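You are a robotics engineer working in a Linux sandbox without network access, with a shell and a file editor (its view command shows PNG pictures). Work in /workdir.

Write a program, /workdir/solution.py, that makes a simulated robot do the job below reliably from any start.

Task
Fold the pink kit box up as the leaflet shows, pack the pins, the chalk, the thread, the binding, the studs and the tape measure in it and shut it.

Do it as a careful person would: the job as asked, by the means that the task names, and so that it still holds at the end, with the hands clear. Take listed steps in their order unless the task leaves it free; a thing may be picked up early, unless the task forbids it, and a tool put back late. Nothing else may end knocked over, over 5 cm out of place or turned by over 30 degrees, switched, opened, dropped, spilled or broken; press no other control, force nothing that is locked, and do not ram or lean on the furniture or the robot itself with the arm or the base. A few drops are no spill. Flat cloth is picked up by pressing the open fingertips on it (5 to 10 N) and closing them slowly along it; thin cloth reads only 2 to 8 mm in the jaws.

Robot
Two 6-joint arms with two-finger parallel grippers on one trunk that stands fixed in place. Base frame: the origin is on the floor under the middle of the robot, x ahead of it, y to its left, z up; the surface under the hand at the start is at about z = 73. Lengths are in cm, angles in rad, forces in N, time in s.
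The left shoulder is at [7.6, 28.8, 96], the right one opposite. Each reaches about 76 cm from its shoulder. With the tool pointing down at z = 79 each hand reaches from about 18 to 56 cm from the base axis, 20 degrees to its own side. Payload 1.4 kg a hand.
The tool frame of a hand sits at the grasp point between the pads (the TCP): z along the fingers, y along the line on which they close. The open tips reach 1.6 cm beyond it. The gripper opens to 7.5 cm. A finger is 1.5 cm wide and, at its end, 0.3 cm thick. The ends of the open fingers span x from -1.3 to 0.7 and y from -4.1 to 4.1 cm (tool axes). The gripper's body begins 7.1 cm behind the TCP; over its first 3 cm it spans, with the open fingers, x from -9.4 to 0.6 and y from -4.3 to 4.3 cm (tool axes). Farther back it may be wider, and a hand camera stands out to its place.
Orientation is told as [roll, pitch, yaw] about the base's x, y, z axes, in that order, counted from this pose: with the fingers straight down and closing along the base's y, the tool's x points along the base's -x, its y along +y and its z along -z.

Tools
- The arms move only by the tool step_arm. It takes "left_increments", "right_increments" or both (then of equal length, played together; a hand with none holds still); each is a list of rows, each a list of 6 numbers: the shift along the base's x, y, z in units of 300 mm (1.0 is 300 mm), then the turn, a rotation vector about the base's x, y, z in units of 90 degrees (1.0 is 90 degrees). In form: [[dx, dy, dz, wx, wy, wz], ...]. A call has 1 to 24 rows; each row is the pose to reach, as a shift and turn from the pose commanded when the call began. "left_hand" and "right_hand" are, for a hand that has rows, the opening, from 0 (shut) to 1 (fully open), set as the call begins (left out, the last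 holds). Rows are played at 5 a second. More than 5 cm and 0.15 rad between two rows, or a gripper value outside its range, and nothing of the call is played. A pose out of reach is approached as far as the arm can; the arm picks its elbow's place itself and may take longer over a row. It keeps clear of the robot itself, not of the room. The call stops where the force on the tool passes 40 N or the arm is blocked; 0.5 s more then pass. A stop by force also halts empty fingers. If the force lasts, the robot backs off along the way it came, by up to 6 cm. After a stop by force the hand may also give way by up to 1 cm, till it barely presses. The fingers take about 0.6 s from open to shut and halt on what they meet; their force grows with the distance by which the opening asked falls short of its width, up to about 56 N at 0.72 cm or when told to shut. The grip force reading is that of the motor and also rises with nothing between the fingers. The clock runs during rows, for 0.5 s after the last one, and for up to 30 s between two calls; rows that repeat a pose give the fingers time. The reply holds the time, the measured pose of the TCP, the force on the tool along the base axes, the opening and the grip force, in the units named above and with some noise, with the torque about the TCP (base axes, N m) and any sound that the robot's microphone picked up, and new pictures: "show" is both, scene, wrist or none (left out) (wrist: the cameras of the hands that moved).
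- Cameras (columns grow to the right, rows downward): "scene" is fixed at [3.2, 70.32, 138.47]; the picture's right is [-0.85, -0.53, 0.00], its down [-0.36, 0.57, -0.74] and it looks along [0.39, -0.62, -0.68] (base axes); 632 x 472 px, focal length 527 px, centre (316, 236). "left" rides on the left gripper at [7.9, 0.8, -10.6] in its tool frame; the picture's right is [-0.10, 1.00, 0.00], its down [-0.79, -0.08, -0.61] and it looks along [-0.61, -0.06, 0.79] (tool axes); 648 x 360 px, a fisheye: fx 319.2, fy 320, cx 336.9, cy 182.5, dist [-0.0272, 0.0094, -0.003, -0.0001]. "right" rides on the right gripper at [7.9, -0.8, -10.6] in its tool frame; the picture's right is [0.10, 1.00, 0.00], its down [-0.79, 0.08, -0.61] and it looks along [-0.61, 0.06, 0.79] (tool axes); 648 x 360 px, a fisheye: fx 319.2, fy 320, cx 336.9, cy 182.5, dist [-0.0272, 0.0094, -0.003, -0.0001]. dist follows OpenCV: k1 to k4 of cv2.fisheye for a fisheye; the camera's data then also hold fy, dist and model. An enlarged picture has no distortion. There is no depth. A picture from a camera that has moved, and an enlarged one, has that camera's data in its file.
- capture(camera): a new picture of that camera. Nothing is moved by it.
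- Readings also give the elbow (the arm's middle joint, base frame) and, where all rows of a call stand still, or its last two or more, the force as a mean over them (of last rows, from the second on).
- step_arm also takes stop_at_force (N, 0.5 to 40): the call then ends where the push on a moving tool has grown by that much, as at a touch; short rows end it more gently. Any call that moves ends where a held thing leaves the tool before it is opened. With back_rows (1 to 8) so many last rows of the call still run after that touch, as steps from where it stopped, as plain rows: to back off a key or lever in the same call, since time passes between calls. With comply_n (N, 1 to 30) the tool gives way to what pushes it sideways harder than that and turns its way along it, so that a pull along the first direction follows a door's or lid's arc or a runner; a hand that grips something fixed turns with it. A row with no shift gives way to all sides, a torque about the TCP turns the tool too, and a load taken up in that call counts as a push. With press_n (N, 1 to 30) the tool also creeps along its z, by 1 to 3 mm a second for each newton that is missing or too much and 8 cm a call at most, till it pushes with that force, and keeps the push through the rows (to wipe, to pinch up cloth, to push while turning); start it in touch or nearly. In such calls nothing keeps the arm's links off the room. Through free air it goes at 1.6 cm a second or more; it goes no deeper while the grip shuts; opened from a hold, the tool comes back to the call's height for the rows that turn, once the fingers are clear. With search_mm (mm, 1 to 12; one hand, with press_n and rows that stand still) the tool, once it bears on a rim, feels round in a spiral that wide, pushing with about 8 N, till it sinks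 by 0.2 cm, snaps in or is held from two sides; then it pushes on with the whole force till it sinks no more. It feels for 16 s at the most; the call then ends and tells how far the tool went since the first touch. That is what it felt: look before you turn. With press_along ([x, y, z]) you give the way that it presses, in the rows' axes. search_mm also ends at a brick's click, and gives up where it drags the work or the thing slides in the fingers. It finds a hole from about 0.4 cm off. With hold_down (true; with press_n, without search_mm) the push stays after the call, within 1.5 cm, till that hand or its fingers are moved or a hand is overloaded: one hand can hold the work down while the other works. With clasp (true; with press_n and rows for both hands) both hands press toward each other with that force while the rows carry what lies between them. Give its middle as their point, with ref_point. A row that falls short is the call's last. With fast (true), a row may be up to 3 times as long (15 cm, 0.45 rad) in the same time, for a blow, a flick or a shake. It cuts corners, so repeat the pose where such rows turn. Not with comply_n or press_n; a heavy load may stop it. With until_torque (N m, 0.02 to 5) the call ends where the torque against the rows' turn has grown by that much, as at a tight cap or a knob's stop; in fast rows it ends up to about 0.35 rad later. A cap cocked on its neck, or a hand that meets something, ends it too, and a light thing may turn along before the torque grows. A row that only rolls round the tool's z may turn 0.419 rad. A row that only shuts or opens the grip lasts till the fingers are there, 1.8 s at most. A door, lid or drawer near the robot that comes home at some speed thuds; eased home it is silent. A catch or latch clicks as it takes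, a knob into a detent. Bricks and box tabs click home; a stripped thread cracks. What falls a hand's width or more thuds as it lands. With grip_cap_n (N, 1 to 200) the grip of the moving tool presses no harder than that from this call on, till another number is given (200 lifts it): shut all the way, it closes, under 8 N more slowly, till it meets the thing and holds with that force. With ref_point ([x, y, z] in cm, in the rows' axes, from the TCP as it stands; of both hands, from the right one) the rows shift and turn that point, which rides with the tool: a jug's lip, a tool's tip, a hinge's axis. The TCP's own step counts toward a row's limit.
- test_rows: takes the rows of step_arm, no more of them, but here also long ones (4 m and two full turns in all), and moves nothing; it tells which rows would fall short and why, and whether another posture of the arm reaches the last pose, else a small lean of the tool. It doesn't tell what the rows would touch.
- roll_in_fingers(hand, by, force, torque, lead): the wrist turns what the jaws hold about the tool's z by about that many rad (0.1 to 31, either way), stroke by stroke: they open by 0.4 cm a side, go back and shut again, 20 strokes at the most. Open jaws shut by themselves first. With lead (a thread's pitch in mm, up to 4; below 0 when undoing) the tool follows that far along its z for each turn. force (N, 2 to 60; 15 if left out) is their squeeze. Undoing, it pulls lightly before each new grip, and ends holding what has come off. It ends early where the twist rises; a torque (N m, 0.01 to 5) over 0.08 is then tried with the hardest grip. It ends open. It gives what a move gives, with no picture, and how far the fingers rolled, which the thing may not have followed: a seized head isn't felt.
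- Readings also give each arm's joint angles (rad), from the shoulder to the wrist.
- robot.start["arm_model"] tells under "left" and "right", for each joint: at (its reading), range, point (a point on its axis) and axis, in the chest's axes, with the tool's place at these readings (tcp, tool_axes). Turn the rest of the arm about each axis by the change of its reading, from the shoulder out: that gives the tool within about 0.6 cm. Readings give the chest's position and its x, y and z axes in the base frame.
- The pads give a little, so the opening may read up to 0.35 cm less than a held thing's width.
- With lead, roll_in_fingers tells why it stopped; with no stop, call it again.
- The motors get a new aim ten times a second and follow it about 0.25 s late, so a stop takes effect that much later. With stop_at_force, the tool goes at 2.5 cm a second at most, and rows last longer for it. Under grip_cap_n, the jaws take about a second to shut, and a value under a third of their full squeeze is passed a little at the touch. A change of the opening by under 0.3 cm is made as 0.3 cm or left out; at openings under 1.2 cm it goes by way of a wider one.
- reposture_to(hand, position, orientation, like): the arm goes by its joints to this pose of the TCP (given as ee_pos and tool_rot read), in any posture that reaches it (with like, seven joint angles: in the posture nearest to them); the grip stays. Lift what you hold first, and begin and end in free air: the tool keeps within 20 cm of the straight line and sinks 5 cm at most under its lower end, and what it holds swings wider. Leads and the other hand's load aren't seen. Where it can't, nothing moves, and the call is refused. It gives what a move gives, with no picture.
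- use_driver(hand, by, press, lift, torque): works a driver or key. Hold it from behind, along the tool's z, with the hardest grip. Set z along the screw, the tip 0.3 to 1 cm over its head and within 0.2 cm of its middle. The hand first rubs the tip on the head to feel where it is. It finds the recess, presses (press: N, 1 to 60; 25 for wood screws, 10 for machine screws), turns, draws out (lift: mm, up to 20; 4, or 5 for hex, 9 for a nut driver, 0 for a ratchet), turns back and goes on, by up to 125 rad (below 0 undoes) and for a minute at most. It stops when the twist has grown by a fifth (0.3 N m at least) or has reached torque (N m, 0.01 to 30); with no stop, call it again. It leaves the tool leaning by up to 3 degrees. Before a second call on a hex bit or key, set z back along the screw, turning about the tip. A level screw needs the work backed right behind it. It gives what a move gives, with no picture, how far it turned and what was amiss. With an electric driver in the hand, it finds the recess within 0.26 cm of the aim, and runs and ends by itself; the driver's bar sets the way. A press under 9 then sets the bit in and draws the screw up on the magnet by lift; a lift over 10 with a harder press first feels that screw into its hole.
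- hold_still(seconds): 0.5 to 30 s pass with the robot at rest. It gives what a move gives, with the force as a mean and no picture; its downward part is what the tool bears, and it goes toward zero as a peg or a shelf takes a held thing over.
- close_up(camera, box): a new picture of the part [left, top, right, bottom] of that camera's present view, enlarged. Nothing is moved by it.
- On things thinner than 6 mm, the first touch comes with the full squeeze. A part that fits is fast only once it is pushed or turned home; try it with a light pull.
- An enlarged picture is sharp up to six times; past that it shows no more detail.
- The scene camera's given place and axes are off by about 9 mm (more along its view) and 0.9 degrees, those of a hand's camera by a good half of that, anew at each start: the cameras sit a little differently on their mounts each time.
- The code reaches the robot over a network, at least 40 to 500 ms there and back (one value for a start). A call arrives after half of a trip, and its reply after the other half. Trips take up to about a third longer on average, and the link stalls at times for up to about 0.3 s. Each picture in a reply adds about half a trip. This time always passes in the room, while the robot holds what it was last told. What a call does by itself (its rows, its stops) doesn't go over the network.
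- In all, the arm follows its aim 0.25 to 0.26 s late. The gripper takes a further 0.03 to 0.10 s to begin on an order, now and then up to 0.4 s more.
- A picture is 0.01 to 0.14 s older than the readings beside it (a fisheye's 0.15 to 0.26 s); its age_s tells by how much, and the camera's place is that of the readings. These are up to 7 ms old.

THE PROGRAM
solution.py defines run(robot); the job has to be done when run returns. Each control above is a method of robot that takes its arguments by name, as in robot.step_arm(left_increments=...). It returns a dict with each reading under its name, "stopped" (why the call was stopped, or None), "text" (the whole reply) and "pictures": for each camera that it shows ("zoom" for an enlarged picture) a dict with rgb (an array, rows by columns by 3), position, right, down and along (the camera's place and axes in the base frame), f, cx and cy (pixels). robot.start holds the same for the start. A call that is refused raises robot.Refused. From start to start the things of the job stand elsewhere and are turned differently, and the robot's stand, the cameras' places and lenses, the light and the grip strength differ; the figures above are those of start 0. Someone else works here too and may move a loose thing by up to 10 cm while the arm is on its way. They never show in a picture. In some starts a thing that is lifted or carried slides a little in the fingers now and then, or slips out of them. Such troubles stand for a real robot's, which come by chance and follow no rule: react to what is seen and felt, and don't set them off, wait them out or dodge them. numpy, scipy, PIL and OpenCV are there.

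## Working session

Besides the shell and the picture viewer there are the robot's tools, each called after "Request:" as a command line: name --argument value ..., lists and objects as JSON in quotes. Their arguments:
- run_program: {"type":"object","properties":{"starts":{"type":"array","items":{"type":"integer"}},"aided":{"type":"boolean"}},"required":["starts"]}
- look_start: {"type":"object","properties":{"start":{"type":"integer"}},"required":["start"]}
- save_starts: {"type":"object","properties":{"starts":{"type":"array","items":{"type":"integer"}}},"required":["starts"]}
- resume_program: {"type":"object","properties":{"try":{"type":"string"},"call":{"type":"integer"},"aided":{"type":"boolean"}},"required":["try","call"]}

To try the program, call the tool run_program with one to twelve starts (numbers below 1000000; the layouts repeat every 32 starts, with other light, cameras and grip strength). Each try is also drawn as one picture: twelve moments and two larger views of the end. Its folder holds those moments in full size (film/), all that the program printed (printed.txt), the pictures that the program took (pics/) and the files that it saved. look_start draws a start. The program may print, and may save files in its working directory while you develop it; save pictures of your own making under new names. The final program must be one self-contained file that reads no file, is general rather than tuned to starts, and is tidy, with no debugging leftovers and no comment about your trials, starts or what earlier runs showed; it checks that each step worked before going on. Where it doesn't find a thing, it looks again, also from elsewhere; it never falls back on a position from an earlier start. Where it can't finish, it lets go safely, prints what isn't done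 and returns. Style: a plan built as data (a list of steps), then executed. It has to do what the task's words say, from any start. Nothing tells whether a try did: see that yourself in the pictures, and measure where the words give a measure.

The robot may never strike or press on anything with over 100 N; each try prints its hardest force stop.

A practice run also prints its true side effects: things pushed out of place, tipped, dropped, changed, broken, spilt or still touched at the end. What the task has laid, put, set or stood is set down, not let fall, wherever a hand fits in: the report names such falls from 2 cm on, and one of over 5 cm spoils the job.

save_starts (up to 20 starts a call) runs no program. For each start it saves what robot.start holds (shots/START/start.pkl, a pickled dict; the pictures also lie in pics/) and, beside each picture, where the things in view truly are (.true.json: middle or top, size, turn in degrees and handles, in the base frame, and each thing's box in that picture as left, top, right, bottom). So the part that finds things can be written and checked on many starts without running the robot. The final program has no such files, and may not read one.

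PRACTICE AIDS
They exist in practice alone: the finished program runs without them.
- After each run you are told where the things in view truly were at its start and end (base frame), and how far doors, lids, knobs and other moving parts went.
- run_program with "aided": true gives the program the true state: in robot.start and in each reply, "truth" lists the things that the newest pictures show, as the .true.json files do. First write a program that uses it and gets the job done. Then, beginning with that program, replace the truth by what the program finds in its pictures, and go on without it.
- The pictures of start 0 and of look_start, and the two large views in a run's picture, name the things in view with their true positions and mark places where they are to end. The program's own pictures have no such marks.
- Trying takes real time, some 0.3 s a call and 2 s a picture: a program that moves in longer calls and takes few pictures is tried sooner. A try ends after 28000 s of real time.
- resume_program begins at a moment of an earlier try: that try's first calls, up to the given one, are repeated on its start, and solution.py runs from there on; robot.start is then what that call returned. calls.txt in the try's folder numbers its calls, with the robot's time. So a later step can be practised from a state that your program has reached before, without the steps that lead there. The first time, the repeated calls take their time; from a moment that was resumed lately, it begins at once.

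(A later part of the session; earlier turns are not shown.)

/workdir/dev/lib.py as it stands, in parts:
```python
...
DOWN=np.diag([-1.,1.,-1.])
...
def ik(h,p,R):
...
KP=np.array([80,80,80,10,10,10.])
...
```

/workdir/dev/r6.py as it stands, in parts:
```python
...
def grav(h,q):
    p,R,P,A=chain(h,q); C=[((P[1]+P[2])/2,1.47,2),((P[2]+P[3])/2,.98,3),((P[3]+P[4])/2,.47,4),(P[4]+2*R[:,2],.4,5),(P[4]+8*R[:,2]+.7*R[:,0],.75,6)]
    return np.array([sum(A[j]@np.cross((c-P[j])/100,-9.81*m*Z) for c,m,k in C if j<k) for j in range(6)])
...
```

```bash
cd /workdir && sed -n 420,450p dev/lib.py; echo ------; cat dev/eye.py; echo ------; cat dev/r5.py; echo -----; cat dev/r6.py
```

```text
    t0=90-a0
    g.move(**{h:[T(a0,t0,1.2,0,4)]},grips={h:1.2/7.5},hold=2); tell(g,k,'loose')
    g.move(**{h:[T(a0,t0+18,2,0,4)]},grips={h:2/7.5},hold=1); tell(g,k,'roll')
    g.move(**{h:[T(a0,t0+32,3.2,0,4),T(a0,-5,3.2,0,4)]},grips={h:3.2/7.5},hold=1); tell(g,k,'rolled')
    g.move(**{h:[T(a,-5,3.2,0,6) for a in np.linspace(a0,to,5)]+[T(to,-5,3.2,0,12)]},step=.5,hold=1); tell(g,k,'flat'); dwell(g,wait)
    g.move(**{h:[T(to,-5,3.2,0,4),T(150,-5,3.2,.3),T(130,-5,3.2,.6),T(110,-5,3.2,1)]},step=.7,grips={h:3.2/7.5}); p,R=g.cmd[h]; g.go(h,p+5*Z); tell(g,k,'off')
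SLOTS={'pins':(-6.2,3.4),'chalk':(0,3.4),'thread':(6.1,3.4),'binding':(-6.3,-3),'studs':(-.4,-3),'tape measure':(5.9,-3)}
def pack(g,n):
    h='right'; t=g.truth[n]; c,B=g.box(); c[2]=73.3; P=np.array([*t['centre'][:2],73.9]); best=None
    for s1 in(0,180):
        for s2 in(90,-90):
            for psi in(0,6,12):
                def pose(P,yaw):
                    R0=frame(-Z,rot(Z,yaw)@[1,0,0]); R=R0@rot([0,1,0],-psi); return P+1.0*R0[:,0]+.6*Z-1.6*R[:,2],R
                a=pose(P,t['yaw']+s1); b=pose(c+B@[*SLOTS[n],0],g.truth['pink kit box']['yaw']+s2)
                m=min(ease(h,p+z*Z,R) for p,R in(a,b) for z in(0,7)); sc=min(m,.15)-psi/300
                if best is None or sc>best[0]: best=sc,a,b,psi
    _,a,b,psi=best; print(n,'margin',round(_,2),psi,'room',room(h,b,4.5,model(g),('floor',),1).round(1))
    fly(g,h,(a[0]+6*Z,a[1]),6.6/7.5); g.move(right=[a],step=1.5,hold=1); g.move(right=[a],grips={h:0},grip_cap_n=20,hold=5); w=g.last['right_grip_width']
    g.move(right=[(a[0]+7*Z,a[1])]); fly(g,h,(b[0]+7*Z,b[1])); g.move(right=[(b[0]+.4*Z,b[1])],step=1.5,hold=1); print(' w',w,'err',g.pose(h)[0]-b[0],g.force(h))
    g.move(right=[(b[0]+.3*Z,b[1])],grips={h:(w+.9)/7.5},hold=2); g.move(right=[(b[0]+7*Z,b[1])])
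def state(g,tag,*hs):
    upd(g); g.note(g.r.capture(camera='scene')); g.note(g.r.capture(camera='right')); b=g.truth['pink kit box']; print(g.last['time'],tag,*[f'{h[0]}F{g.force(h)} w={g.last[h+"_grip_width"]}' for h in hs],b['centre'],b['yaw'],b['tilt'],g.angles())
def servo(g,h,P,n=3,tol=.12,**kw):
    dp,dr=getattr(g,'trim',(np.zeros(3),np.zeros(3)))
    for i in range(n):
        g.move(**{h:[(P[0]+dp,Rot.from_rotvec(dr).as_matrix()@P[1])]},step=.5,hold=1,**kw); kw={}
        p,R=g.pose(h); e=P[0]-p; er=rv(P[1]@R.T); print('    e',e,np.degrees(er))
        if np.linalg.norm(e)<tol: break
        dp=dp+.7*e; dr=dr+.7*er
    g.trim=dp,dr
------
from lib import *
from scipy.ndimage import map_coordinates
def mirrored(half): return half+[(-x,y) for x,y in half[::-1]]
def flipped(poly,s): return poly if s>0 else [(-x,y) for x,y in poly[::-1]]
# name: parent, point on hinge, outward, outline (anticlockwise), lines y=.. or x=.. that are creases
SHEET={'floor':(None,None,None,mirrored([(10.65,-8.16),(10.65,8.16)])),
 'front wall':('floor',(0,-8.16),(0,-1),mirrored([(10.75,-12.98),(10.75,-8.16)])),
 'wall top':('front wall',(0,-12.98),(0,-1),mirrored([(10.35,-13.64),(10.35,-12.98)])),
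 'inner wall':('wall top',(0,-13.64),(0,-1),mirrored([(10.15,-18.26),(10.35,-13.64)])),
 'back wall':('floor',(0,8.16),(0,1),mirrored([(10.68,8.16),(10.68,12.98)])),
 'lid':('back wall',(0,12.98),(0,1),mirrored([(10.2,12.98),(10.2,28.22)])),
 'lid flap':('lid',(0,28.22),(0,1),mirrored([(9.72,28.22),(8.58,32.14)]))}
for _s,_n in((-1,'left '),(1,'right ')):
    SHEET[_n+'side']=('floor',(_s*10.65,0),(_s,0),flipped([(10.65,-7.82),(15.47,-7.82),(15.47,7.82),(10.65,7.82)],_s))
    SHEET[_n+'front ear']=(_n+'side',(0,-7.82),(0,-1),flipped([(10.93,-7.82),(10.93,-13.8),(14.35,-13.8),(15.29,-11.75),(15.29,-7.82)],_s))
    SHEET[_n+'back ear']=(_n+'side',(0,7.82),(0,1),flipped([(10.93,7.82),(15.28,7.82),(15.28,11.35),(14.28,13.33),(10.93,13.33)],_s))
    SHEET[_n+'lid wing']=('lid',(_s*10.2,0),(_s,0),flipped([(10.2,13.4),(11.79,14.12),(12.61,15.04),(13.41,16.27),(14.22,17.96),(14.22,25.95),(10.2,27.53)],_s))
    SHEET[_n+'tab']=('inner wall',(0,-18.26),(0,-1),flipped([(4.1,-18.26),(4.28,-18.55),(7.48,-18.55),(7.66,-18.26)],_s))
NAMES=list(SHEET); HALF=.15
def _shape():
    normal=np.zeros((len(NAMES),9,3)); limit=np.ones((len(NAMES),9)); cut=np.zeros((len(NAMES),9),bool); rim=[]
    for i,n in enumerate(NAMES):
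        poly=np.array(SHEET[n][3],float); creases=[v[1:3] for k,v in SHEET.items() if v[0] and(k==n or v[0]==n) and 'tab' not in k]
        normal[i,:2]=Z,-Z; limit[i,:2]=HALF
        for j,(a,b) in enumerate(zip(poly,np.roll(poly,-1,0))):
            L=np.linalg.norm(b-a); d=(b-a)/L; normal[i,j+2,:2]=d[1],-d[0]; limit[i,j+2]=normal[i,j+2,:2]@a
            cut[i,j+2]=not any(abs((a-o)@out)+abs((b-o)@out)<.01 for o,out in creases)
            k=int(L/.6)
            rim+=[(i,*(a+d*L*(m+.5)/k),z,*d,0) for m in range(k) for z in(HALF,-HALF)]
    rim=np.array(rim); return normal,limit,cut,rim[:,0].astype(int),rim[:,1:4],rim[:,4:]
NORMAL,BOUND,CUT,RIM_OF,RIM,RIM_DIR=_shape()
def spin(axis,deg):
    a=np.radians(deg); K=np.array([[0,-axis[2],axis[1]],[axis[2],0,-axis[0]],[-axis[1],axis[0],0.]]); return np.eye(3)+np.sin(a)*K+(1-np.cos(a))*K@K
def frames(box):
    R=np.zeros((len(NAMES),3,3)); T=np.zeros((len(NAMES),3)); R[0]=spin(Z,box['yaw']); T[0]=box['x'],box['y'],73+HALF
    for i,n in enumerate(NAMES[1:],1):
        par,o,out,_=SHEET[n]; p=NAMES.index(par); H=spin((out[1],-out[0],0),box.get(n,0)); o=np.array([*o,0.])
        R[i]=R[p]@H; T[i]=T[p]+R[p]@(o-H@o)
    return R,T
def cast(R,T,origin,rays):
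    depth=np.full(len(rays),np.inf); pink=np.zeros(len(rays),bool)
    for i in range(len(NAMES)):
        k=len(SHEET[NAMES[i]][3])+2; N=NORMAL[i,:k]@R[i].T; rate=rays@N.T; gap=BOUND[i,:k]-N@(origin-T[i])
        t=gap/np.where(abs(rate)<1e-9,1e-9,rate); enter=np.where(rate<0,t,-np.inf); j=enter.argmax(1); near=enter[np.arange(len(j)),j]
        hit=(near<np.where(rate<0,np.inf,t).min(1))&(near>0)&(near<depth); depth[hit]=near[hit]; pink[hit]=~CUT[i,j[hit]]
    return pink,depth
def project(cam,P):
    q=P-cam['position']; x,y,z=q@cam['right'],q@cam['down'],q@cam['along']
    if cam.get('model')=='fisheye':
        r=np.hypot(x,y)+1e-9; t=np.arctan2(r,z); k=cam['dist']; t2=t*t
        s=np.where(t<1.2,t*(1+t2*(k[0]+t2*(k[1]+t2*(k[2]+t2*k[3]))))/r,1e3)
    else: s=1/np.maximum(z,1e-3)
    return np.stack([cam['cx']+cam['f']*x*s,cam['cy']+cam.get('fy',cam['f'])*y*s],-1)
def moved(cam,x,about):
    R=Rot.from_rotvec(x[3:]).as_matrix(); c=dict(cam)
    c['position']=about+R@(cam['position']-about)+x[:3]
    for k in('right','down','along'): c[k]=R@cam[k]
    return c
def pinkness(rgb):
    f=np.log(cv2.GaussianBlur(rgb.astype('f4'),(0,0),.7)+6); a,b=f[...,0]-f[...,1],f[...,2]-f[...,1]
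    m=(a>.26)&(a<.7)&(abs(b)<.14)&(f[...,0]>4.6)
    a0,b0=(np.median(a[m]),np.median(b[m])) if m.sum()>800 else (.38,-.01)
    a0=min(a0,.45)
    s=np.clip(np.minimum.reduce([1+(a-a0)/.28,1+(b-b0)/.32,(a0+.85-a)/.3,(b0+.5-b)/.3]),0,1)
    dark=((f.max(-1)<np.log(105))&(s<.5)&(b-b0>-.2)).astype('u1')
    hand=cv2.dilate(cv2.morphologyEx(dark,cv2.MORPH_OPEN,np.ones((9,9),'u1')),np.ones((7,7),'u1'))
    return np.where(hand>0,np.nan,s).astype('f4')
def rim(R,T,idx): return np.einsum('nij,nj->ni',R[RIM_OF[idx]],RIM[idx])+T[RIM_OF[idx]]
def edges(cam,box,img,reach):
    R,T=frames(box); idx=np.arange(len(RIM)); P=rim(R,T,idx); u=project(cam,P); H,W=img.shape
    idx=idx[(u[:,0]>3)&(u[:,0]<W-4)&(u[:,1]>3)&(u[:,1]<H-4)]; P,u=P[idx],u[idx]
    V=P-cam['position']; V/=np.linalg.norm(V,axis=1)[:,None]; D=np.einsum('nij,nj->ni',R[RIM_OF[idx]],RIM_DIR[idx]); S=np.cross(V,D); sin=np.linalg.norm(S,axis=1); S/=sin[:,None]+1e-9
    n=len(idx); side=np.concatenate([V+k*S/cam['f'] for k in(.4,-.4,2,-2)]); pk,_=cast(R,T,cam['position'],side); a,b,a2,b2=pk.reshape(4,n)
    keep=(a!=b)&(a==a2)&(b==b2)&(sin>.25); idx,P,u,D=idx[keep],P[keep],u[keep],D[keep]; S=S[keep]*np.where(a[keep],-1,1)[:,None]
    t=project(cam,P+.05*D)-u; t/=np.linalg.norm(t,axis=1)[:,None]; nn=np.c_[t[:,1],-t[:,0]]; nn*=np.sign(((project(cam,P+.05*S)-u)*nn).sum(1))[:,None]
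    s=np.arange(-reach-2,reach+2.1,.5); Q=u[:,None]+nn[:,None]*s[:,None]
    G=sum(map_coordinates(img,[Q[...,1]+k*t[:,1:],Q[...,0]+k*t[:,:1]],order=1,cval=np.nan) for k in(-2,0,2))/3
    step=(G[:,:-8]+G[:,1:-7]+G[:,2:-6]-G[:,6:-2]-G[:,7:-1]-G[:,8:])/3; seen=np.isfinite(step[:,step.shape[1]//2]); step=np.nan_to_num(step)
    k=(step*(1-.4*(s[4:-4]/reach)**2)).argmax(1); r=np.arange(len(k)); good=step[r,k]>.4
    win=np.nan_to_num(G[r[:,None],k[:,None]+np.arange(9)]); hi,lo=win[:,:2].mean(1),win[:,-2:].mean(1)
    off=s[k]-.25+.5*np.clip((win-lo[:,None])/(hi-lo+1e-6)[:,None],0,1).sum(1)
    return idx,u,nn,off,good,seen
def draw(cam,box,img,reach=4):
    im=cam['rgb'].copy(); idx,u,nn,off,good,seen=edges(cam,box,img,reach)
    for q,g,s in zip(u,good&(abs(off)<2),seen): cv2.circle(im,(int(round(q[0])),int(round(q[1]))),1,(0,255,0) if g else (255,255,0) if s else (0,0,255),-1)
    return im
------
from eye import *
import sys,time
from scipy.optimize import least_squares
def camfit(cam,box,tcp):
    img=pinkness(cam['rgb']); x=np.zeros(6); R,T=frames(box)
    for W in(40,25,12,6,4,4):
        idx,u,nn,off,good,seen=edges(moved(cam,x,tcp),box,img,W); P=rim(R,T,idx[good]); m=(u+nn*off[:,None])[good]; nn=nn[good]
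        r=least_squares(lambda x:np.r_[((project(moved(cam,x,tcp),P)-m)*nn).sum(1),x[:3]/3,x[3:]/.2],x,loss='cauchy',f_scale=max(.7,W/6)); x=r.x
    return x,P,m,nn,np.median(abs(r.fun)),draw(moved(cam,x,tcp),box,img),np.sqrt(np.diag(np.linalg.inv(r.jac.T@r.jac))),(good&seen).sum()/max(1,seen.sum())
for s in(28,13):
    out,c,B,am=pickle.load(open(f'../runs/064_start{s}/cal.pkl','rb')); box=dict(x=c[0],y=c[1],yaw=np.degrees(np.arctan2(B[1,0],B[0,0]))); ims=[]; t0=time.time()
    for o in out:
        h=o['h']; cam=o['r']['pictures'][h]; tcp=np.array(o['r'][h+'_ee_pos']); x,P,m,nn,e,im,sd,fr=camfit(cam,box,tcp); ims.append(im); o.update(x=x,P=P,m=m,nn=nn,fr=fr)
        if s==28: print(h[0],tcp,np.array(o['r'][h+'_joint angles']),'dp',x[:3],'dr',np.degrees(x[3:]).round(1),len(P),round(e,2),round(fr,2),round(sd[:3].max(),2))
    print(time.time()-t0); pickle.dump((out,box),open(f'/tmp/cal{s}.pkl','wb'))
    if s==28: Image.fromarray(np.vstack([np.hstack(ims[i:i+3]) for i in(0,3,40)])).save('/tmp/a.png')
-----
from eye import *
from scipy.optimize import least_squares
def grav(h,q):
    p,R,P,A=chain(h,q); C=[((P[1]+P[2])/2,1.47,2),((P[2]+P[3])/2,.98,3),((P[3]+P[4])/2,.47,4),(P[4]+2*R[:,2],.4,5),(P[4]+8*R[:,2]+.7*R[:,0],.75,6)]
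    return np.array([sum(A[j]@np.cross((c-P[j])/100,-9.81*m*Z) for c,m,k in C if j<k) for j in range(6)])
def twist(o,th,terms):
    d=th[:6].copy(); i=12; w=np.zeros(3); v=np.zeros(3)
    for t in terms:
        if t=='flex': d+=th[i:i+6]*o['tau']/[1,5,5,1,1,1]; i+=6
        if t=='lash': d+=th[i:i+6]*np.tanh(o['tau']/.1); i+=6
        if t=='dir': d+=th[i:i+6]*o['dir']; i+=6
        if t=='gain': d+=th[i:i+6]*(o['q']-[.6,.6,1.6,.9,1.57,0]); i+=6
        if t=='len': v=v+th[i:i+3]*20+(o['J'][2]-o['J'][1])*th[i+3]+(o['J'][3]-o['J'][2])*th[i+4]+(o['J'][4]-o['J'][3])*th[i+5]; i+=6
    w=d@o['A']; v=v+d@np.cross(o['A'],o['tcp']-o['J']); wm=o['R']@th[9:12]
    return np.r_[v+o['R']@th[6:9]*20+np.cross(wm,o['tcp']-o['cam']['position']),w+wm],v,w
for s in(28,13):
    out,box=pickle.load(open(f'/tmp/cal{s}.pkl','rb'))
    for h in('left','right'):
        O=[o for o in out if o['h']==h and o['fr']>.6 and len(o['P'])>80]
        for o in O:
            q=np.delete(o['r'][h+'_joint angles'],2); p,R,J,A=chain(h,q); o.update(q=q,J=J,A=A,R=R,tcp=np.array(o['r'][h+'_ee_pos']),cam=o['r']['pictures'][h],tau=grav(h,q),dir=np.tanh((ik(h,*o['cmd'])-q)/.005))
        for terms in([],['flex'],['lash'],['dir'],['gain'],['len'],['flex','lash'],['flex','len'],['flex','lash','dir','gain','len']):
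            n=12+6*len(terms)
            def res(th,split=False):
                r=[((project(moved(o['cam'],twist(o,th,terms)[0],o['tcp']),o['P'][::3]@spin(Z,th[-1]*20).T+(np.eye(3)-spin(Z,th[-1]*20))@[box['x'],box['y'],0])-o['m'][::3])*o['nn'][::3]).sum(1) for o in O]
                return r if split else np.r_[np.concatenate(r),th/.03]
            r=least_squares(res,np.zeros(n+1),loss='cauchy',f_scale=1.5,max_nfev=15); E=np.array([o['x']-twist(o,r.x,terms)[0] for o in O])
            print(s,h,len(O),terms,'px',np.median(abs(r.fun)).round(2),'tip',np.sqrt(np.mean(E[:,:3]**2,0)),'deg',np.degrees(np.sqrt(np.mean(E[:,3:]**2,0))))
            if terms in(['flex'],['flex','lash']): print('     off',np.degrees(r.x[:6]),'mount',r.x[6:9]*20,np.degrees(r.x[9:12]),np.degrees(r.x[12:-1]),r.x[-1]*20)
```

```bash
cd /workdir && for f in e14 e17 e19 e20 e21 e27 e28 e29; do echo "--- $f"; cat dev/$f.py; done; cat dev/mk.sh dev/go.sh dev/res.py dev/dry.py dev/tile.py; cat ortho.py
```

```text
--- e14
def main(g):
    g.go('right',[25,-38,100.],DOWN)
    k=flap(g,'left',(-10.65,0),(-1,0),4.82,'left side',146); dwell(g,25); carry(g,k,146,(40,16),-115,85)
    k=flap(g,'left',(10.65,0),(1,0),4.82,'right side',146); dwell(g,25); carry(g,k,146,(38,27),-175,85)
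    holder(g,'right',(0,18),60,25,0)
    ear(g,'left',1,-1,now(g,'right side')); ear(g,'left',-1,-1,now(g,'left side'))
    unhold(g); g.zoom([38,30,75],45,'z0')
--- e17
# 101 200.9 s capture
# log time 200.8
CMD= {'left': ([26.0541, 26.337, 82.5099], [[-0.070755, 0.992404, 0.100639], [0.982379, 0.086824, -0.165507], [-0.172987, 0.087156, -0.98106]]), 'right': ([25.0, -38.0, 100.0], [[-1.0, -0.0, 0.0], [0.0, 1.0, 0.0], [0.0, 0.0, -1.0]])}
def main(g):
    wake(g,CMD); g.truth['left side']=dict(now=80)
    hold_at(g,'right',(0,13),16,[(np.array([29,31,77.]),DOWN),(np.array([46,32,77.]),DOWN)])
    ear(g,'left',1,-1,86); ear(g,'left',-1,-1,80)
    unhold(g); print('EARS DONE',g.last['time'])
    k=flap(g,'left',(0,-13.64),(0,-1),4.62,'inner wall+wall top',50,d=.4,off=3.6); print('GRABBED',g.last['time'])
    o=k.o-k.out*5.48; hold_at(g,'right',(0,4.5),18,[(o+[0,0,8],k.R0(-10)),(o-k.out*1.7+[0,0,3],k.R0(0))]); print('HELD',g.last['time'])
    raise_front(g,k); roll_over(g,k); unhold(g)
--- e19
# 169 349.0 s capture
# log time 348.9
CMD= {'left': ([34.2924, 42.784, 75.3046], [[-0.990686, -0.094091, 0.098429], [-0.134455, 0.790216, -0.597897], [-0.021524, -0.605562, -0.795507]]), 'right': ([38.4189, 13.7495, 83.8455], [[-0.836516, 0.482963, 0.258819], [0.5, 0.866025, 0.0], [-0.224144, 0.12941, -0.965926]])}
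TRUTH= {'pink kit box': {'centre': [39.2, 25.3, 73.1], 'yaw': -171.0, 'tilt': 0}, 'pins': {'centre': [40.3, -15.1, 74.8], 'yaw': -32.0, 'tilt': 0}, 'inside': {'yaw': -171.0}, 'chalk': {'centre': [42.8, -28.0, 74.7], 'yaw': -42.0, 'tilt': 0}, 'thread': {'centre': [29.7, -29.7, 74.8], 'yaw': -28.0, 'tilt': 0}, 'binding': {'centre': [37.5, -35.3, 74.8], 'yaw': -39.0, 'tilt': 0}, 'studs': {'centre': [48.1, -20.7, 74.8], 'yaw': -36.0, 'tilt': 0}, 'tape measure': {'centre': [35.2, -22.5, 74.8], 'yaw': -36.0, 'tilt': 0}, 'right side': {'centre': [26.9, 25.8, 75.6], 'now': 86.4}, 'right front ear': {'centre': [30.2, 31.7, 75.7], 'now': 90.1}, 'right back ear': {'centre': [29.9, 13.1, 75.5], 'now': -7.9}, 'front wall': {'centre': [37.5, 35.7, 73.1], 'now': -0.0}, 'back wall': {'centre': [41.0, 14.9, 73.2], 'now': -0.0}, 'wall top': {'centre': [37.1, 38.4, 73.2], 'now': 6.7}, 'inner wall': {'centre': [36.7, 40.4, 74.9], 'now': 38.4}, 'right lid wing': {'centre': [27.4, 4.9, 73.2], 'now': 0.1}, 'left side': {'centre': [48.8, 27.7, 75.6], 'now': 78.4}, 'lid': {'centre': [42.6, 5.0, 73.1], 'now': 0.0}, 'left back ear': {'centre': [51.5, 17.3, 75.5], 'now': -5.5}, 'left lid wing': {'centre': [51.4, 6.8, 73.2], 'now': 0.2}, 'left front ear': {'centre': [45.8, 34.4, 75.8], 'now': 88.0}}
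def main(g):
    g.truth={**TRUTH,**g.truth}; wake(g,CMD)
    c,B=g.box(); c[2]=73; out=B@[0,-1,0]; k=Crease('left',c+B@[0,-13.64,0]+2.16*np.cross(Z,out),out,1,0)
    p,R=g.pose('left'); k.r=np.linalg.norm(p+1.6*R[:,2]-k.o); print('r',k.r)
    o=k.o-k.out*5.48; hold_at(g,'right',(0,4.5),18,[(o+[0,0,8],k.R0(-10)),(o-k.out*1.7+[0,0,3],k.R0(0))]); state(g,'HELD','right')
    raise_front(g,k); roll_over(g,k); unhold(g)
--- e20
def main(g):
    begin(g); g.only=('wall','side')
    c,B=g.box(); c[2]=73; out=B@[0,-1,0]; k=Crease('left',c+B@[0,-8.16,0]+5*np.cross(Z,out),out,1,0)
    roll_over(g,k)
    p,R=g.pose('right'); g.held='right',p,R,p; unhold(g); state(g,'end')
--- e21
def main(g):
    begin(g); g.only=('back ear','lid','back wall')
    ear(g,'left',1,1,89,r=4.0,hold=(-7,30)); ear(g,'left',-1,1,89,r=4.0,hold=(7,30))
    fly(g,'right',(np.array([28,-30,92.]),DOWN))
    slide(g,'left',(10.65,3),(1,0),(56,27),-265,89)
    for s,n in((-1,'left'),(1,'right')):
        k=flap(g,'left',(s*10.2,22),(s,0),4.0,n+' lid wing',157,d=1.0); dwell(g,20); state(g,'dwelt'); drop(g,k,157,92,4.0)
--- e27
def main(g):
    begin(g); g.only=('lid','back wall','wall top')
    slide(g,'left',(-10.65,-1),(-1,0),(37,14),0,89)
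    k=flap(g,'left',(0,28.22),(0,1),3.92,'lid flap',102,d=1.0,off=3.5); dwell(g,20); state(g,'dwelt'); drop(g,k,102,62,3.92)
    slide(g,'left',(10.65,-1),(1,0),(30.5,8.2),-12); fly(g,'left',(np.array([30,35,90.]),DOWN))
    for n in SLOTS: pack(g,n)
    state(g,'PACKED')
    c,B=g.box(); c[2]=73; at=c+B@[-.4,-2.8,2.1]; j=Crease('right',at,B@[0,-1,0],-1,0); R=j.R0(28); p=at-1.6*R[:,2]
    g.move(right=[(p+6*Z,R)],grips={'right':0}); g.move(right=[(p+1.2*Z,R)]); g.move(right=[(p+.2*Z,R),lean('right',p,R,at,[0,0,-10])],step=.6,hold=1); g.held='right',p,R,at
    k=lift(g,'left',66,0,62); push(g,k,20); tuck(g)
--- e28
def main(g):
    begin(g); g.only=('lid','back wall')
    c,B=g.box(); c[2]=73
    tuck(g,Crease('left',c,B@[0,1,0],1,0),Crease('right',c+B@[4,-8.31,0],B@[0,-1,0],-1,0))
--- e29
def main(g):
    rng=np.random.default_rng(1); out=[]; g.note(g.r.capture(camera='scene')); c,B=g.box()
    for h,o,park in(('left','right',[25,-38,98.]),('right','left',[22,52,98.])):
        fly(g,o,(np.array(park),DOWN)); n=0
        while n<(34 if h=='left' else 22):
            R=leaning(rng.uniform(0,360),rng.choice([0,10,25,40,50]),rng.uniform(-180,180)); p=c+B@[rng.uniform(-14,14),rng.uniform(-14,26),0]; p[2]=rng.uniform(81,90)
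            if ease(h,p,R)<.1 or (balls(h,p,R)[:,2]-SPH[:,3]).min()<78 or p[0]>54 or apart((h,(p,R)),(o,g.cmd[o]))<8: continue
            C=p+R@[7.9,0,-10.6]; a=R@[-.61,0,.79]; q=B.T@(C+a*(C[2]-73)/max(.01,-a[2])-c)
            if abs(q[0])>14 or not -14<q[1]<26: continue
            try: fly(g,h,(p,R),floor=78)
            except Quit: continue
            r=g.move(**{h:[(p,R)]},hold=1,show='wrist'); n+=1
            out.append(dict(h=h,cmd=(p,R),r={k:v for k,v in r.items() if k not in('text','truth')})); pickle.dump((out,c,B,g.r.start['arm_model']),open('cal.pkl','wb'))
    print(len(out),out[0]['r'].keys(),out[0]['r']['pictures']['left'].keys())
#!/bin/bash
cd /workdir/dev; cat lib.py "$@" > ../solution.py
#!/bin/bash
# go.sh RUN CALL body.py : builds a resume experiment
cd /workdir; (python3 dev/res.py $1 $2; echo "def begin(g): g.truth={**TRUTH,**g.truth}; wake(g,CMD)"; cat dev/$3) > dev/_e.py; dev/mk.sh _e.py; python3 dev/dry.py $1 $2 | grep -i "limit\|quit\|error\|no way\|margin\|holder\|cpu" | cut -c1-200
# usage: res.py RUN CALL -> prints python snippet with the commanded poses and last truth at that call
import sys,glob,pickle,re,numpy as np
d=glob.glob('/workdir/runs/'+sys.argv[1]+'*')[0]; n=int(sys.argv[2])
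L=open(d+'/calls.txt').read().split('\n'); l=[x for x in L if re.match(r'\s*%d\b'%n,x)][0]; print('#',l[:100])
t=float(re.search(r'([\d.]+) s',l).group(1)) if re.search(r'([\d.]+) s',l) else None
log=pickle.load(open(d+'/log.pkl','rb')); e=[x for x in log if x[1]['time']<=t+.11][-1]
print('# log time',e[1]['time']); print('CMD=',{h:(np.round(p,4).tolist(),np.round(R,6).tolist()) for h,(p,R) in e[0].items()})
if len(e)>2: print('TRUTH=',{k:{a:b for a,b in v.items() if a in('centre','yaw','tilt','now')} for k,v in e[2].items() if 'goal' not in k})
# kinematic dry run of solution.py: dry.py RUN CALL  (truth frozen at that moment)
import sys,glob,pickle,re,time,os,numpy as np
ns={}; exec(open('/workdir/solution.py').read(),ns); Rot=ns['Rot']; DOWN=ns['DOWN']; os.chdir('/tmp')
d=glob.glob('/workdir/runs/'+sys.argv[1]+'*')[0]; n=int(sys.argv[2])
l=[x for x in open(d+'/calls.txt') if re.match(r'\s*%d\b'%n,x)][0]; t=float(re.search(r'([\d.]+) s',l).group(1))
log=pickle.load(open(d+'/log.pkl','rb')); e=[x for x in log if x[1]['time']<=t+.11][-1]
class Fake:
    Refused=Exception
    def __init__(s): s.cmd={h:e[0][h] for h in('left','right')}; s.start=s.rep(); s.start['truth']=[dict(v,name=k) for k,v in e[2].items()] if len(e)>2 else eval(sys.argv[3])
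    def rep(s):
        r=dict(e[1]); r.pop('truth',0); r.update(text='',stopped=None,pictures={c:dict(rgb=np.zeros((9,9,3),'u1'),position=np.zeros(3),right=np.ones(3),down=np.ones(3),along=np.ones(3),f=1,cx=1,cy=1) for c in('scene','zoom')})
        for h,(p,R) in s.cmd.items(): r[h+'_ee_pos']=p; r[h+'_tool_rot']=Rot.from_matrix(R@DOWN).as_euler('xyz')
        return r
    def step_arm(s,**k):
        for h in s.cmd:
            if h+'_increments' in k: v=np.array(k[h+'_increments'][-1]); p,R=s.cmd[h]; s.cmd[h]=p+30*v[:3],Rot.from_rotvec(v[3:]*np.pi/2).as_matrix()@R
        return s.rep()
    def __getattr__(s,n): return lambda **k:s.rep()
t0=time.time(); ns['run'](Fake()); print('cpu',round(time.time()-t0,1))
import sys,glob
from PIL import Image,ImageDraw
d=sorted(glob.glob('/workdir/runs/*'))[-1] if len(sys.argv)<2 or sys.argv[1]=='-' else glob.glob('/workdir/runs/'+sys.argv[1]+'*')[0]
pat=sys.argv[2] if len(sys.argv)>2 else 'z*.png'
cols=int(sys.argv[3]) if len(sys.argv)>3 else 3
w=int(sys.argv[4]) if len(sys.argv)>4 else 500
fs=sorted(glob.glob(d+'/'+pat))
if len(sys.argv)>5: fs=eval('fs['+sys.argv[5]+']')
ims=[Image.open(f) for f in fs]
ims=[i.resize((w,int(i.height*w/i.width))) for i in ims]
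h=max(i.height for i in ims)
W=Image.new('RGB',(cols*w,h*((len(ims)+cols-1)//cols)))
for i,m in enumerate(ims):
    ImageDraw.Draw(m).text((3,3),fs[i].split('/')[-1][:-4],fill=(0,255,0))
    W.paste(m,((i%cols)*w,(i//cols)*h))
W.save('/tmp/a.png'); print(d,len(fs))
import pickle,numpy as np,cv2
def proj(p,P):
    q=P-p['position']; x=q@p['right'];y=q@p['down'];z=q@p['along']
    return p['cx']+p['f']*x/z,p['cy']+p['f']*y/z
S=3
xs=np.arange(100,0,-1/S); ys=np.arange(75,-55,-1/S)
X,Y=np.meshgrid(xs,ys,indexing='ij'); P=np.stack([X,Y,np.full_like(X,73)],-1)
for k in range(2):
    rows=[]
    for s in range(16*k,16*k+16):
        p=pickle.load(open(f'shots/{s}/start.pkl','rb'))['pictures']['scene']
        u,v=proj(p,P)
        im=cv2.remap(p['rgb'],u.astype('f4'),v.astype('f4'),cv2.INTER_LINEAR)
        for x in range(0,100,20): cv2.line(im,(0,(100-x)*S),(9999,(100-x)*S),(0,0,255),1)
        for y in range(-40,80,20): cv2.line(im,((75-y)*S,0),((75-y)*S,999),(0,0,255) if y else (255,0,0),1)
        cv2.putText(im,str(s),(5,20),0,.7,(0,255,0),2)
        rows.append(im)
    W=np.vstack([np.hstack(rows[i*4:i*4+4]) for i in range(4)])
    cv2.imwrite(f'/tmp/o{k}.png',W[...,::-1])
```

```bash
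cd /workdir && python3 ortho.py && ls shots/0 shots/0/pics && python3 -c "
import json;print(json.dumps(json.load(open('shots/0/pics/000_scene.true.json')))[:3500])"
```

```text
shots/0:
pics
start.pkl

shots/0/pics:
000_left.json
000_left.png
000_left.true.json
000_right.json
000_right.png
000_right.true.json
000_scene.json
000_scene.png
000_scene.true.json
{"time_s": 0.0, "things": [{"name": "pink kit box", "centre": [34.5, 25.1, 73.1], "size": [21.3, 16.3, 0.3], "yaw": -103.0, "tilt": 0, "foot_top_z": [73.0, 73.3], "box": [211, 243, 378, 373]}, {"name": "pins", "centre": [51.9, -34.0, 74.8], "size": [5.4, 3.6, 1.8], "yaw": -156.0, "tilt": 0, "foot_top_z": [73.9, 75.7]}, {"name": "pink kit box inside", "top": [34.7, 25.1, 73.3], "size": [18.6, 12.6], "yaw": -103.0}, {"name": "chalk", "centre": [39.8, -28.7, 74.7], "size": [5.0, 4.0, 1.7], "yaw": -166.0, "tilt": 0, "foot_top_z": [73.9, 75.6], "box": [396, 122, 422, 140]}, {"name": "thread", "centre": [45.9, -17.0, 74.8], "size": [5.6, 3.8, 1.9], "yaw": -152.0, "tilt": 0, "foot_top_z": [73.9, 75.8], "box": [355, 139, 374, 156]}, {"name": "binding", "centre": [36.8, -20.2, 74.8], "size": [5.4, 3.4, 1.8], "yaw": -163.0, "tilt": 0, "foot_top_z": [73.9, 75.7], "box": [391, 143, 419, 162]}, {"name": "studs", "centre": [42.9, -37.2, 74.8], "size": [4.5, 4.5, 1.8], "yaw": -160.0, "tilt": 0, "foot_top_z": [73.9, 75.7], "box": [403, 103, 423, 119]}, {"name": "tape measure", "centre": [48.7, -25.6, 74.8], "size": [5.2, 4.8, 1.8], "yaw": -160.0, "tilt": 0, "foot_top_z": [73.9, 75.7], "box": [356, 120, 367, 135]}, {"name": "pink kit box right side", "centre": [31.7, 12.4, 73.1], "moves": "turns", "axis": [-0.98, 0.22, 0.0], "pivot": [32.2, 14.8, 73.1], "now": 0.0, "shut_open": [90.0, 0.0], "box": [309, 231, 396, 290]}, {"name": "pink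 kit box right back ear", "centre": [42.0, 10.1, 73.1], "handles": [[44.1, 10.1, 73.1]], "moves": "turns", "axis": [-0.22, -0.98, 0.0], "pivot": [39.3, 10.6, 73.1], "now": 0.0, "shut_open": [90.0, 0.0], "box": [289, 220, 327, 243]}, {"name": "pink kit box right front ear", "centre": [21.2, 14.7, 73.1], "handles": [[19.1, 15.6, 73.1]], "moves": "turns", "axis": [0.22, 0.98, 0.0], "pivot": [24.1, 14.0, 73.1], "now": -0.0, "shut_open": [90.0, 0.0], "box": [379, 275, 414, 306]}, {"name": "small work board", "centre": [44.4, -27.1, 73.4], "size": [20.0, 28.0, 0.9], "yaw": -160.0, "tilt": 0, "foot_top_z": [73.0, 73.9], "box": [333, 102, 433, 176]}, {"name": "pink kit box back wall", "centre": [44.9, 22.9, 73.1], "moves": "turns", "axis": [-0.22, -0.98, 0.0], "pivot": [42.5, 23.4, 73.1], "now": -0.0, "shut_open": [90.0, 0.0], "box": [193, 230, 308, 309]}, {"name": "pink kit box right lid wing", "centre": [52.4, 8.9, 73.1], "handles": [[53.2, 7.3, 73.1]], "moves": "turns", "axis": [-0.98, 0.22, 0.0], "pivot": [52.5, 10.7, 73.1], "now": 0.0, "shut_open": [90.0, 0.0], "box": [238, 191, 289, 230]}, {"name": "pink kit box front wall", "centre": [24.2, 27.4, 73.1], "moves": "turns", "axis": [0.22, 0.98, 0.0], "pivot": [26.6, 26.9, 73.1], "now": -0.0, "shut_open": [90.0, 0.0], "box": [282, 291, 402, 395]}, {"name": "pink kit box wall top", "centre": [21.5, 28.0, 73.1], "moves": "turns", "axis": [0.22, 0.98, 0.0], "pivot": [21.9, 28.0, 73.1], "now": -0.0, "shut_open": [90.0, 0.0], "box": [308, 310, 400, 396]}]}
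```

View /tmp/o0.png

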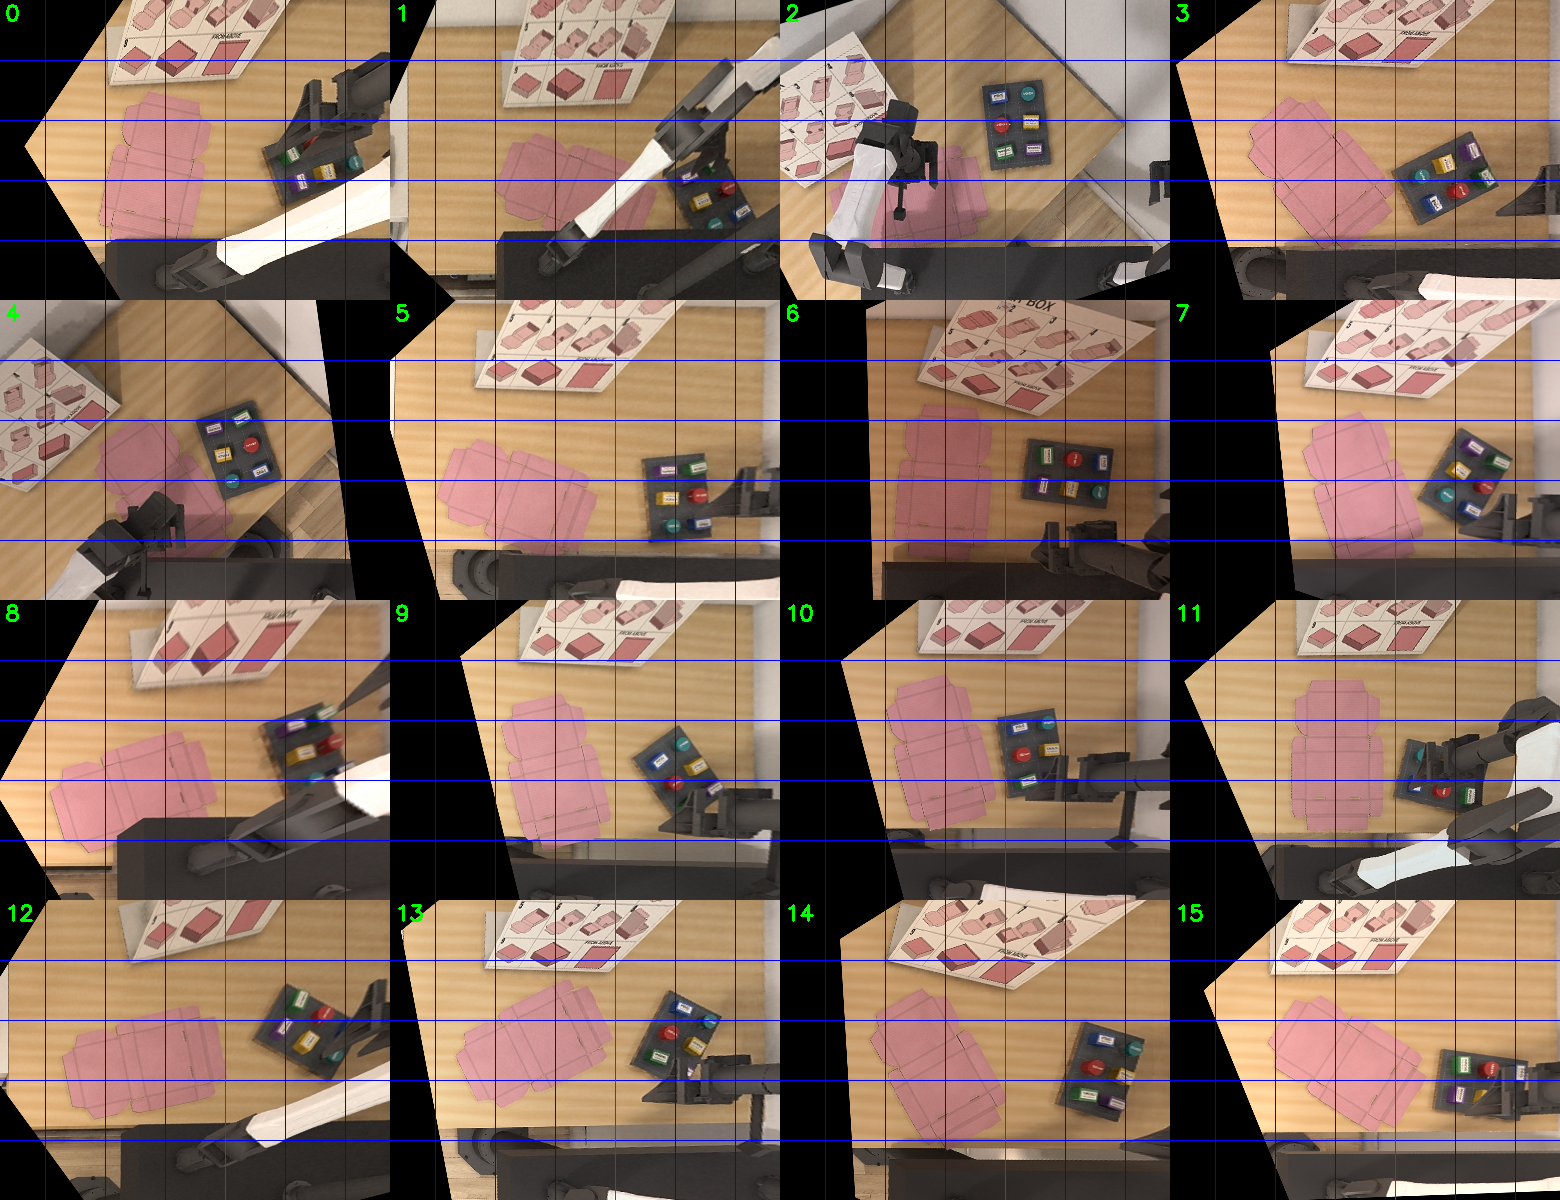

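View /tmp/o1.png

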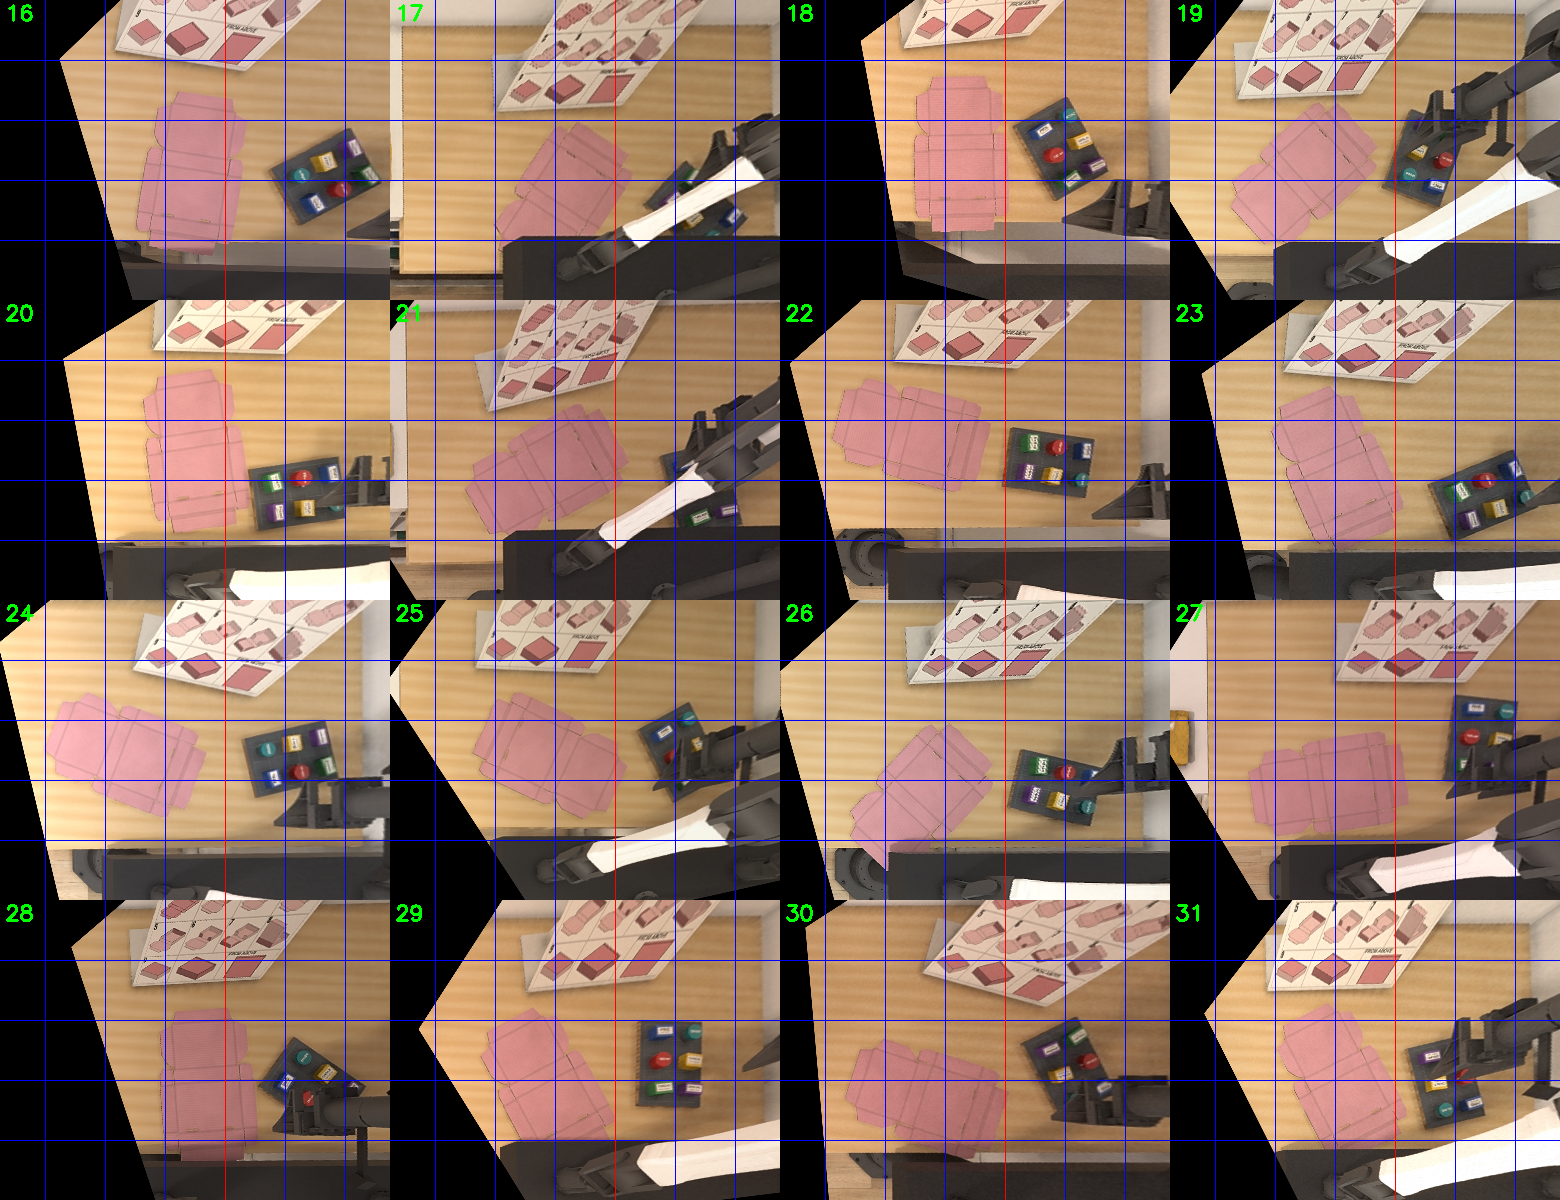

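```bash
cd /workdir/dev && cat > r7.py <<'E'
from eye import *
exec(open('r6.py').read().split('def twist')[0].split('\n',2)[2])
for s in(28,13):
    out,c,B,am=pickle.load(open(f'../runs/064_start{s}/cal.pkl','rb'))
    for h in('left','right'):
        O=[o for o in out if o['h']==h]; Q=np.array([np.delete(o['r'][h+'_joint angles'],2) for o in O]); C=np.array([ik(h,*o['cmd']) for o in O])
        Rd=np.array([ik(h,np.array(o['r'][h+'_ee_pos']),Rot.from_euler('xyz',o['r'][h+'_tool_rot']).as_matrix()@DOWN) for o in O])
        print(s,h,'ik-read',np.degrees((Rd-Q).mean(0)),np.degrees((Rd-Q).std(0)))
        E=(C-Rd)[1:]; D=np.tanh(np.diff(C,axis=0)/.02); G=np.array([grav(h,q) for q in Q])[1:]
        for j in range(6):
            A=np.c_[D[:,j],G[:,j]/KP[j],np.ones(len(D))]; x=np.linalg.lstsq(A,E[:,j],rcond=1e-4)[0]
            print('  j',j+1,'rms',np.degrees(E[:,j].std()).round(2),'fric',np.degrees(x[0]).round(2),'grav',x[1].round(3),'c',np.degrees(x[2]).round(2),'res',np.degrees((E[:,j]-A@x).std()).round(2),'med',np.degrees(np.median(abs(E[:,j]-A@x))).round(2))
print(am['left'])
print({k:(v if k!='rgb' else 0) for k,v in out[0]['r']['pictures']['left'].items()}, out[0]['r'].keys())
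E
python3 r7.py; python3 - <<'E'
import pickle,numpy as np,cv2
ims=[]
for s in (0,6,8,13,20,27):
    st=pickle.load(open(f'/workdir/shots/{s}/start.pkl','rb'))['pictures']
    ims.append(np.hstack([st['left']['rgb'],st['right']['rgb']]))
cv2.imwrite('/tmp/a.png',np.vstack(ims[:3])[...,::-1])
E
```

```text
28 left ik-read [-0.02 -0.06  0.05  0.02 -0.01 -0.02] [0.07 0.08 0.13 0.08 0.05 0.1 ]
  j 1 rms 0.2 fric 0.13 grav 0.0 c 0.01 res 0.15 med 0.13
  j 2 rms 0.51 fric 0.33 grav 0.002 c 0.03 res 0.39 med 0.2
  j 3 rms 0.56 fric 0.3 grav 0.255 c -0.93 res 0.49 med 0.27
  j 4 rms 0.38 fric 0.21 grav 0.015 c 0.0 res 0.33 med 0.22
  j 5 rms 0.25 fric 0.2 grav -0.046 c 0.04 res 0.15 med 0.12
  j 6 rms 0.33 fric 0.25 grav -0.157 c 0.02 res 0.21 med 0.17
28 right ik-read [-0.02 -0.07  0.06  0.01 -0.01  0.01] [0.05 0.08 0.11 0.08 0.05 0.09]
  j 1 rms 0.17 fric 0.13 grav 0.0 c 0.03 res 0.11 med 0.06
  j 2 rms 0.48 fric 0.33 grav 0.149 c -1.16 res 0.28 med 0.16
  j 3 rms 0.68 fric 0.23 grav -0.392 c 1.28 res 0.61 med 0.23
  j 4 rms 0.57 fric 0.34 grav -0.051 c -0.04 res 0.44 med 0.26
  j 5 rms 0.23 fric 0.23 grav 0.021 c -0.01 res 0.11 med 0.08
  j 6 rms 0.36 fric 0.31 grav -1.12 c 0.06 res 0.14 med 0.07
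13 left ik-read [-0.02 -0.07  0.06  0.01  0.01 -0.01] [0.05 0.08 0.14 0.1  0.04 0.07]
  j 1 rms 0.22 fric 0.17 grav 0.0 c -0.0 res 0.15 med 0.1
  j 2 rms 0.4 fric 0.29 grav 0.009 c -0.09 res 0.27 med 0.2
  j 3 rms 0.45 fric 0.16 grav -0.159 c 0.56 res 0.41 med 0.26
  j 4 rms 0.38 fric 0.25 grav 0.004 c -0.04 res 0.29 med 0.22
  j 5 rms 0.31 fric 0.26 grav -0.044 c 0.0 res 0.12 med 0.09
  j 6 rms 0.38 fric 0.32 grav 0.385 c -0.06 res 0.2 med 0.13
13 right ik-read [ 0.02 -0.06  0.08 -0.02 -0.01 -0.01] [0.06 0.11 0.22 0.13 0.06 0.06]
  j 1 rms 0.16 fric 0.12 grav 0.0 c -0.04 res 0.1 med 0.06
  j 2 rms 0.61 fric 0.34 grav -0.01 c 0.21 res 0.51 med 0.2
  j 3 rms 0.9 fric 0.13 grav 0.859 c -3.78 res 0.88 med 0.42
  j 4 rms 0.66 fric 0.34 grav 0.034 c -0.17 res 0.58 med 0.45
  j 5 rms 0.33 fric 0.22 grav -0.107 c -0.06 res 0.13 med 0.1
  j 6 rms 0.37 fric 0.31 grav -0.131 c 0.06 res 0.18 med 0.1
{'at': [0.57927, 0.3454, 0.0, 1.56067, 1.23028, 1.57446, 0.5784], 'range': [[-2.58309, 3.01942], [-1.53589, 2.05949], [0.0, 0.0], [0.03491, 3.05433], [-1.53589, 1.53589], [0.03491, 3.10669], [-2.05949, 2.05949]], 'point': [[6.0, 30.0, -4.09], [7.67, 28.9, 0.0], [7.67, 28.9, 0.0], [15.15, 24.01, 24.84], [36.17, 10.26, 22.44], [39.5, 8.08, 15.06], [36.22, 10.24, 11.51]], 'axis': [[0.0, 0.0, -1.0], [0.5475, 0.8368, 0.0], [0.0, 0.0, 0.0], [0.5475, 0.8368, 0.0], [0.5475, 0.8368, 0.0], [0.8368, -0.5474, 0.0051], [-0.0063, -0.0002, 1.0]], 'slides': [False, False, False, False, False, False, False], 'tcp': [31.9, 10.25, -1.61], 'tool_axes': [[-1.0, 0.0009, -0.0063], [0.0009, 1.0, 0.0002], [0.0063, 0.0002, -1.0]]}
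{'position': array([44.5 , 38.19, 94.38]), 'right': array([ 0.91, -0.39, -0.16]), 'down': array([-0.23, -0.78,  0.58]), 'along': array([-0.35, -0.48, -0.8 ]), 'f': 319.2, 'cx': 336.9, 'cy': 182.5, 'fy': 320.0, 'dist': array([-0.03,  0.01, -0.  , -0.  ]), 'model': 'fisheye', 'age_s': 0.196, 'rgb': 0} dict_keys(['stopped', 'time', 'left_ee_pos', 'left_tool_rot', 'left_wrist_force', 'left_mean force', 'left_moment', 'left_grip_width', 'left_grasp_force', 'left_joint angles', 'left_elbow', 'right_ee_pos', 'right_tool_rot', 'right_wrist_force', 'right_mean force', 'right_moment', 'right_grip_width', 'right_grasp_force', 'right_joint angles', 'right_elbow', "left joints allow a turn about the tool's z of", 'chest position', 'chest axes', 'pictures'])
```

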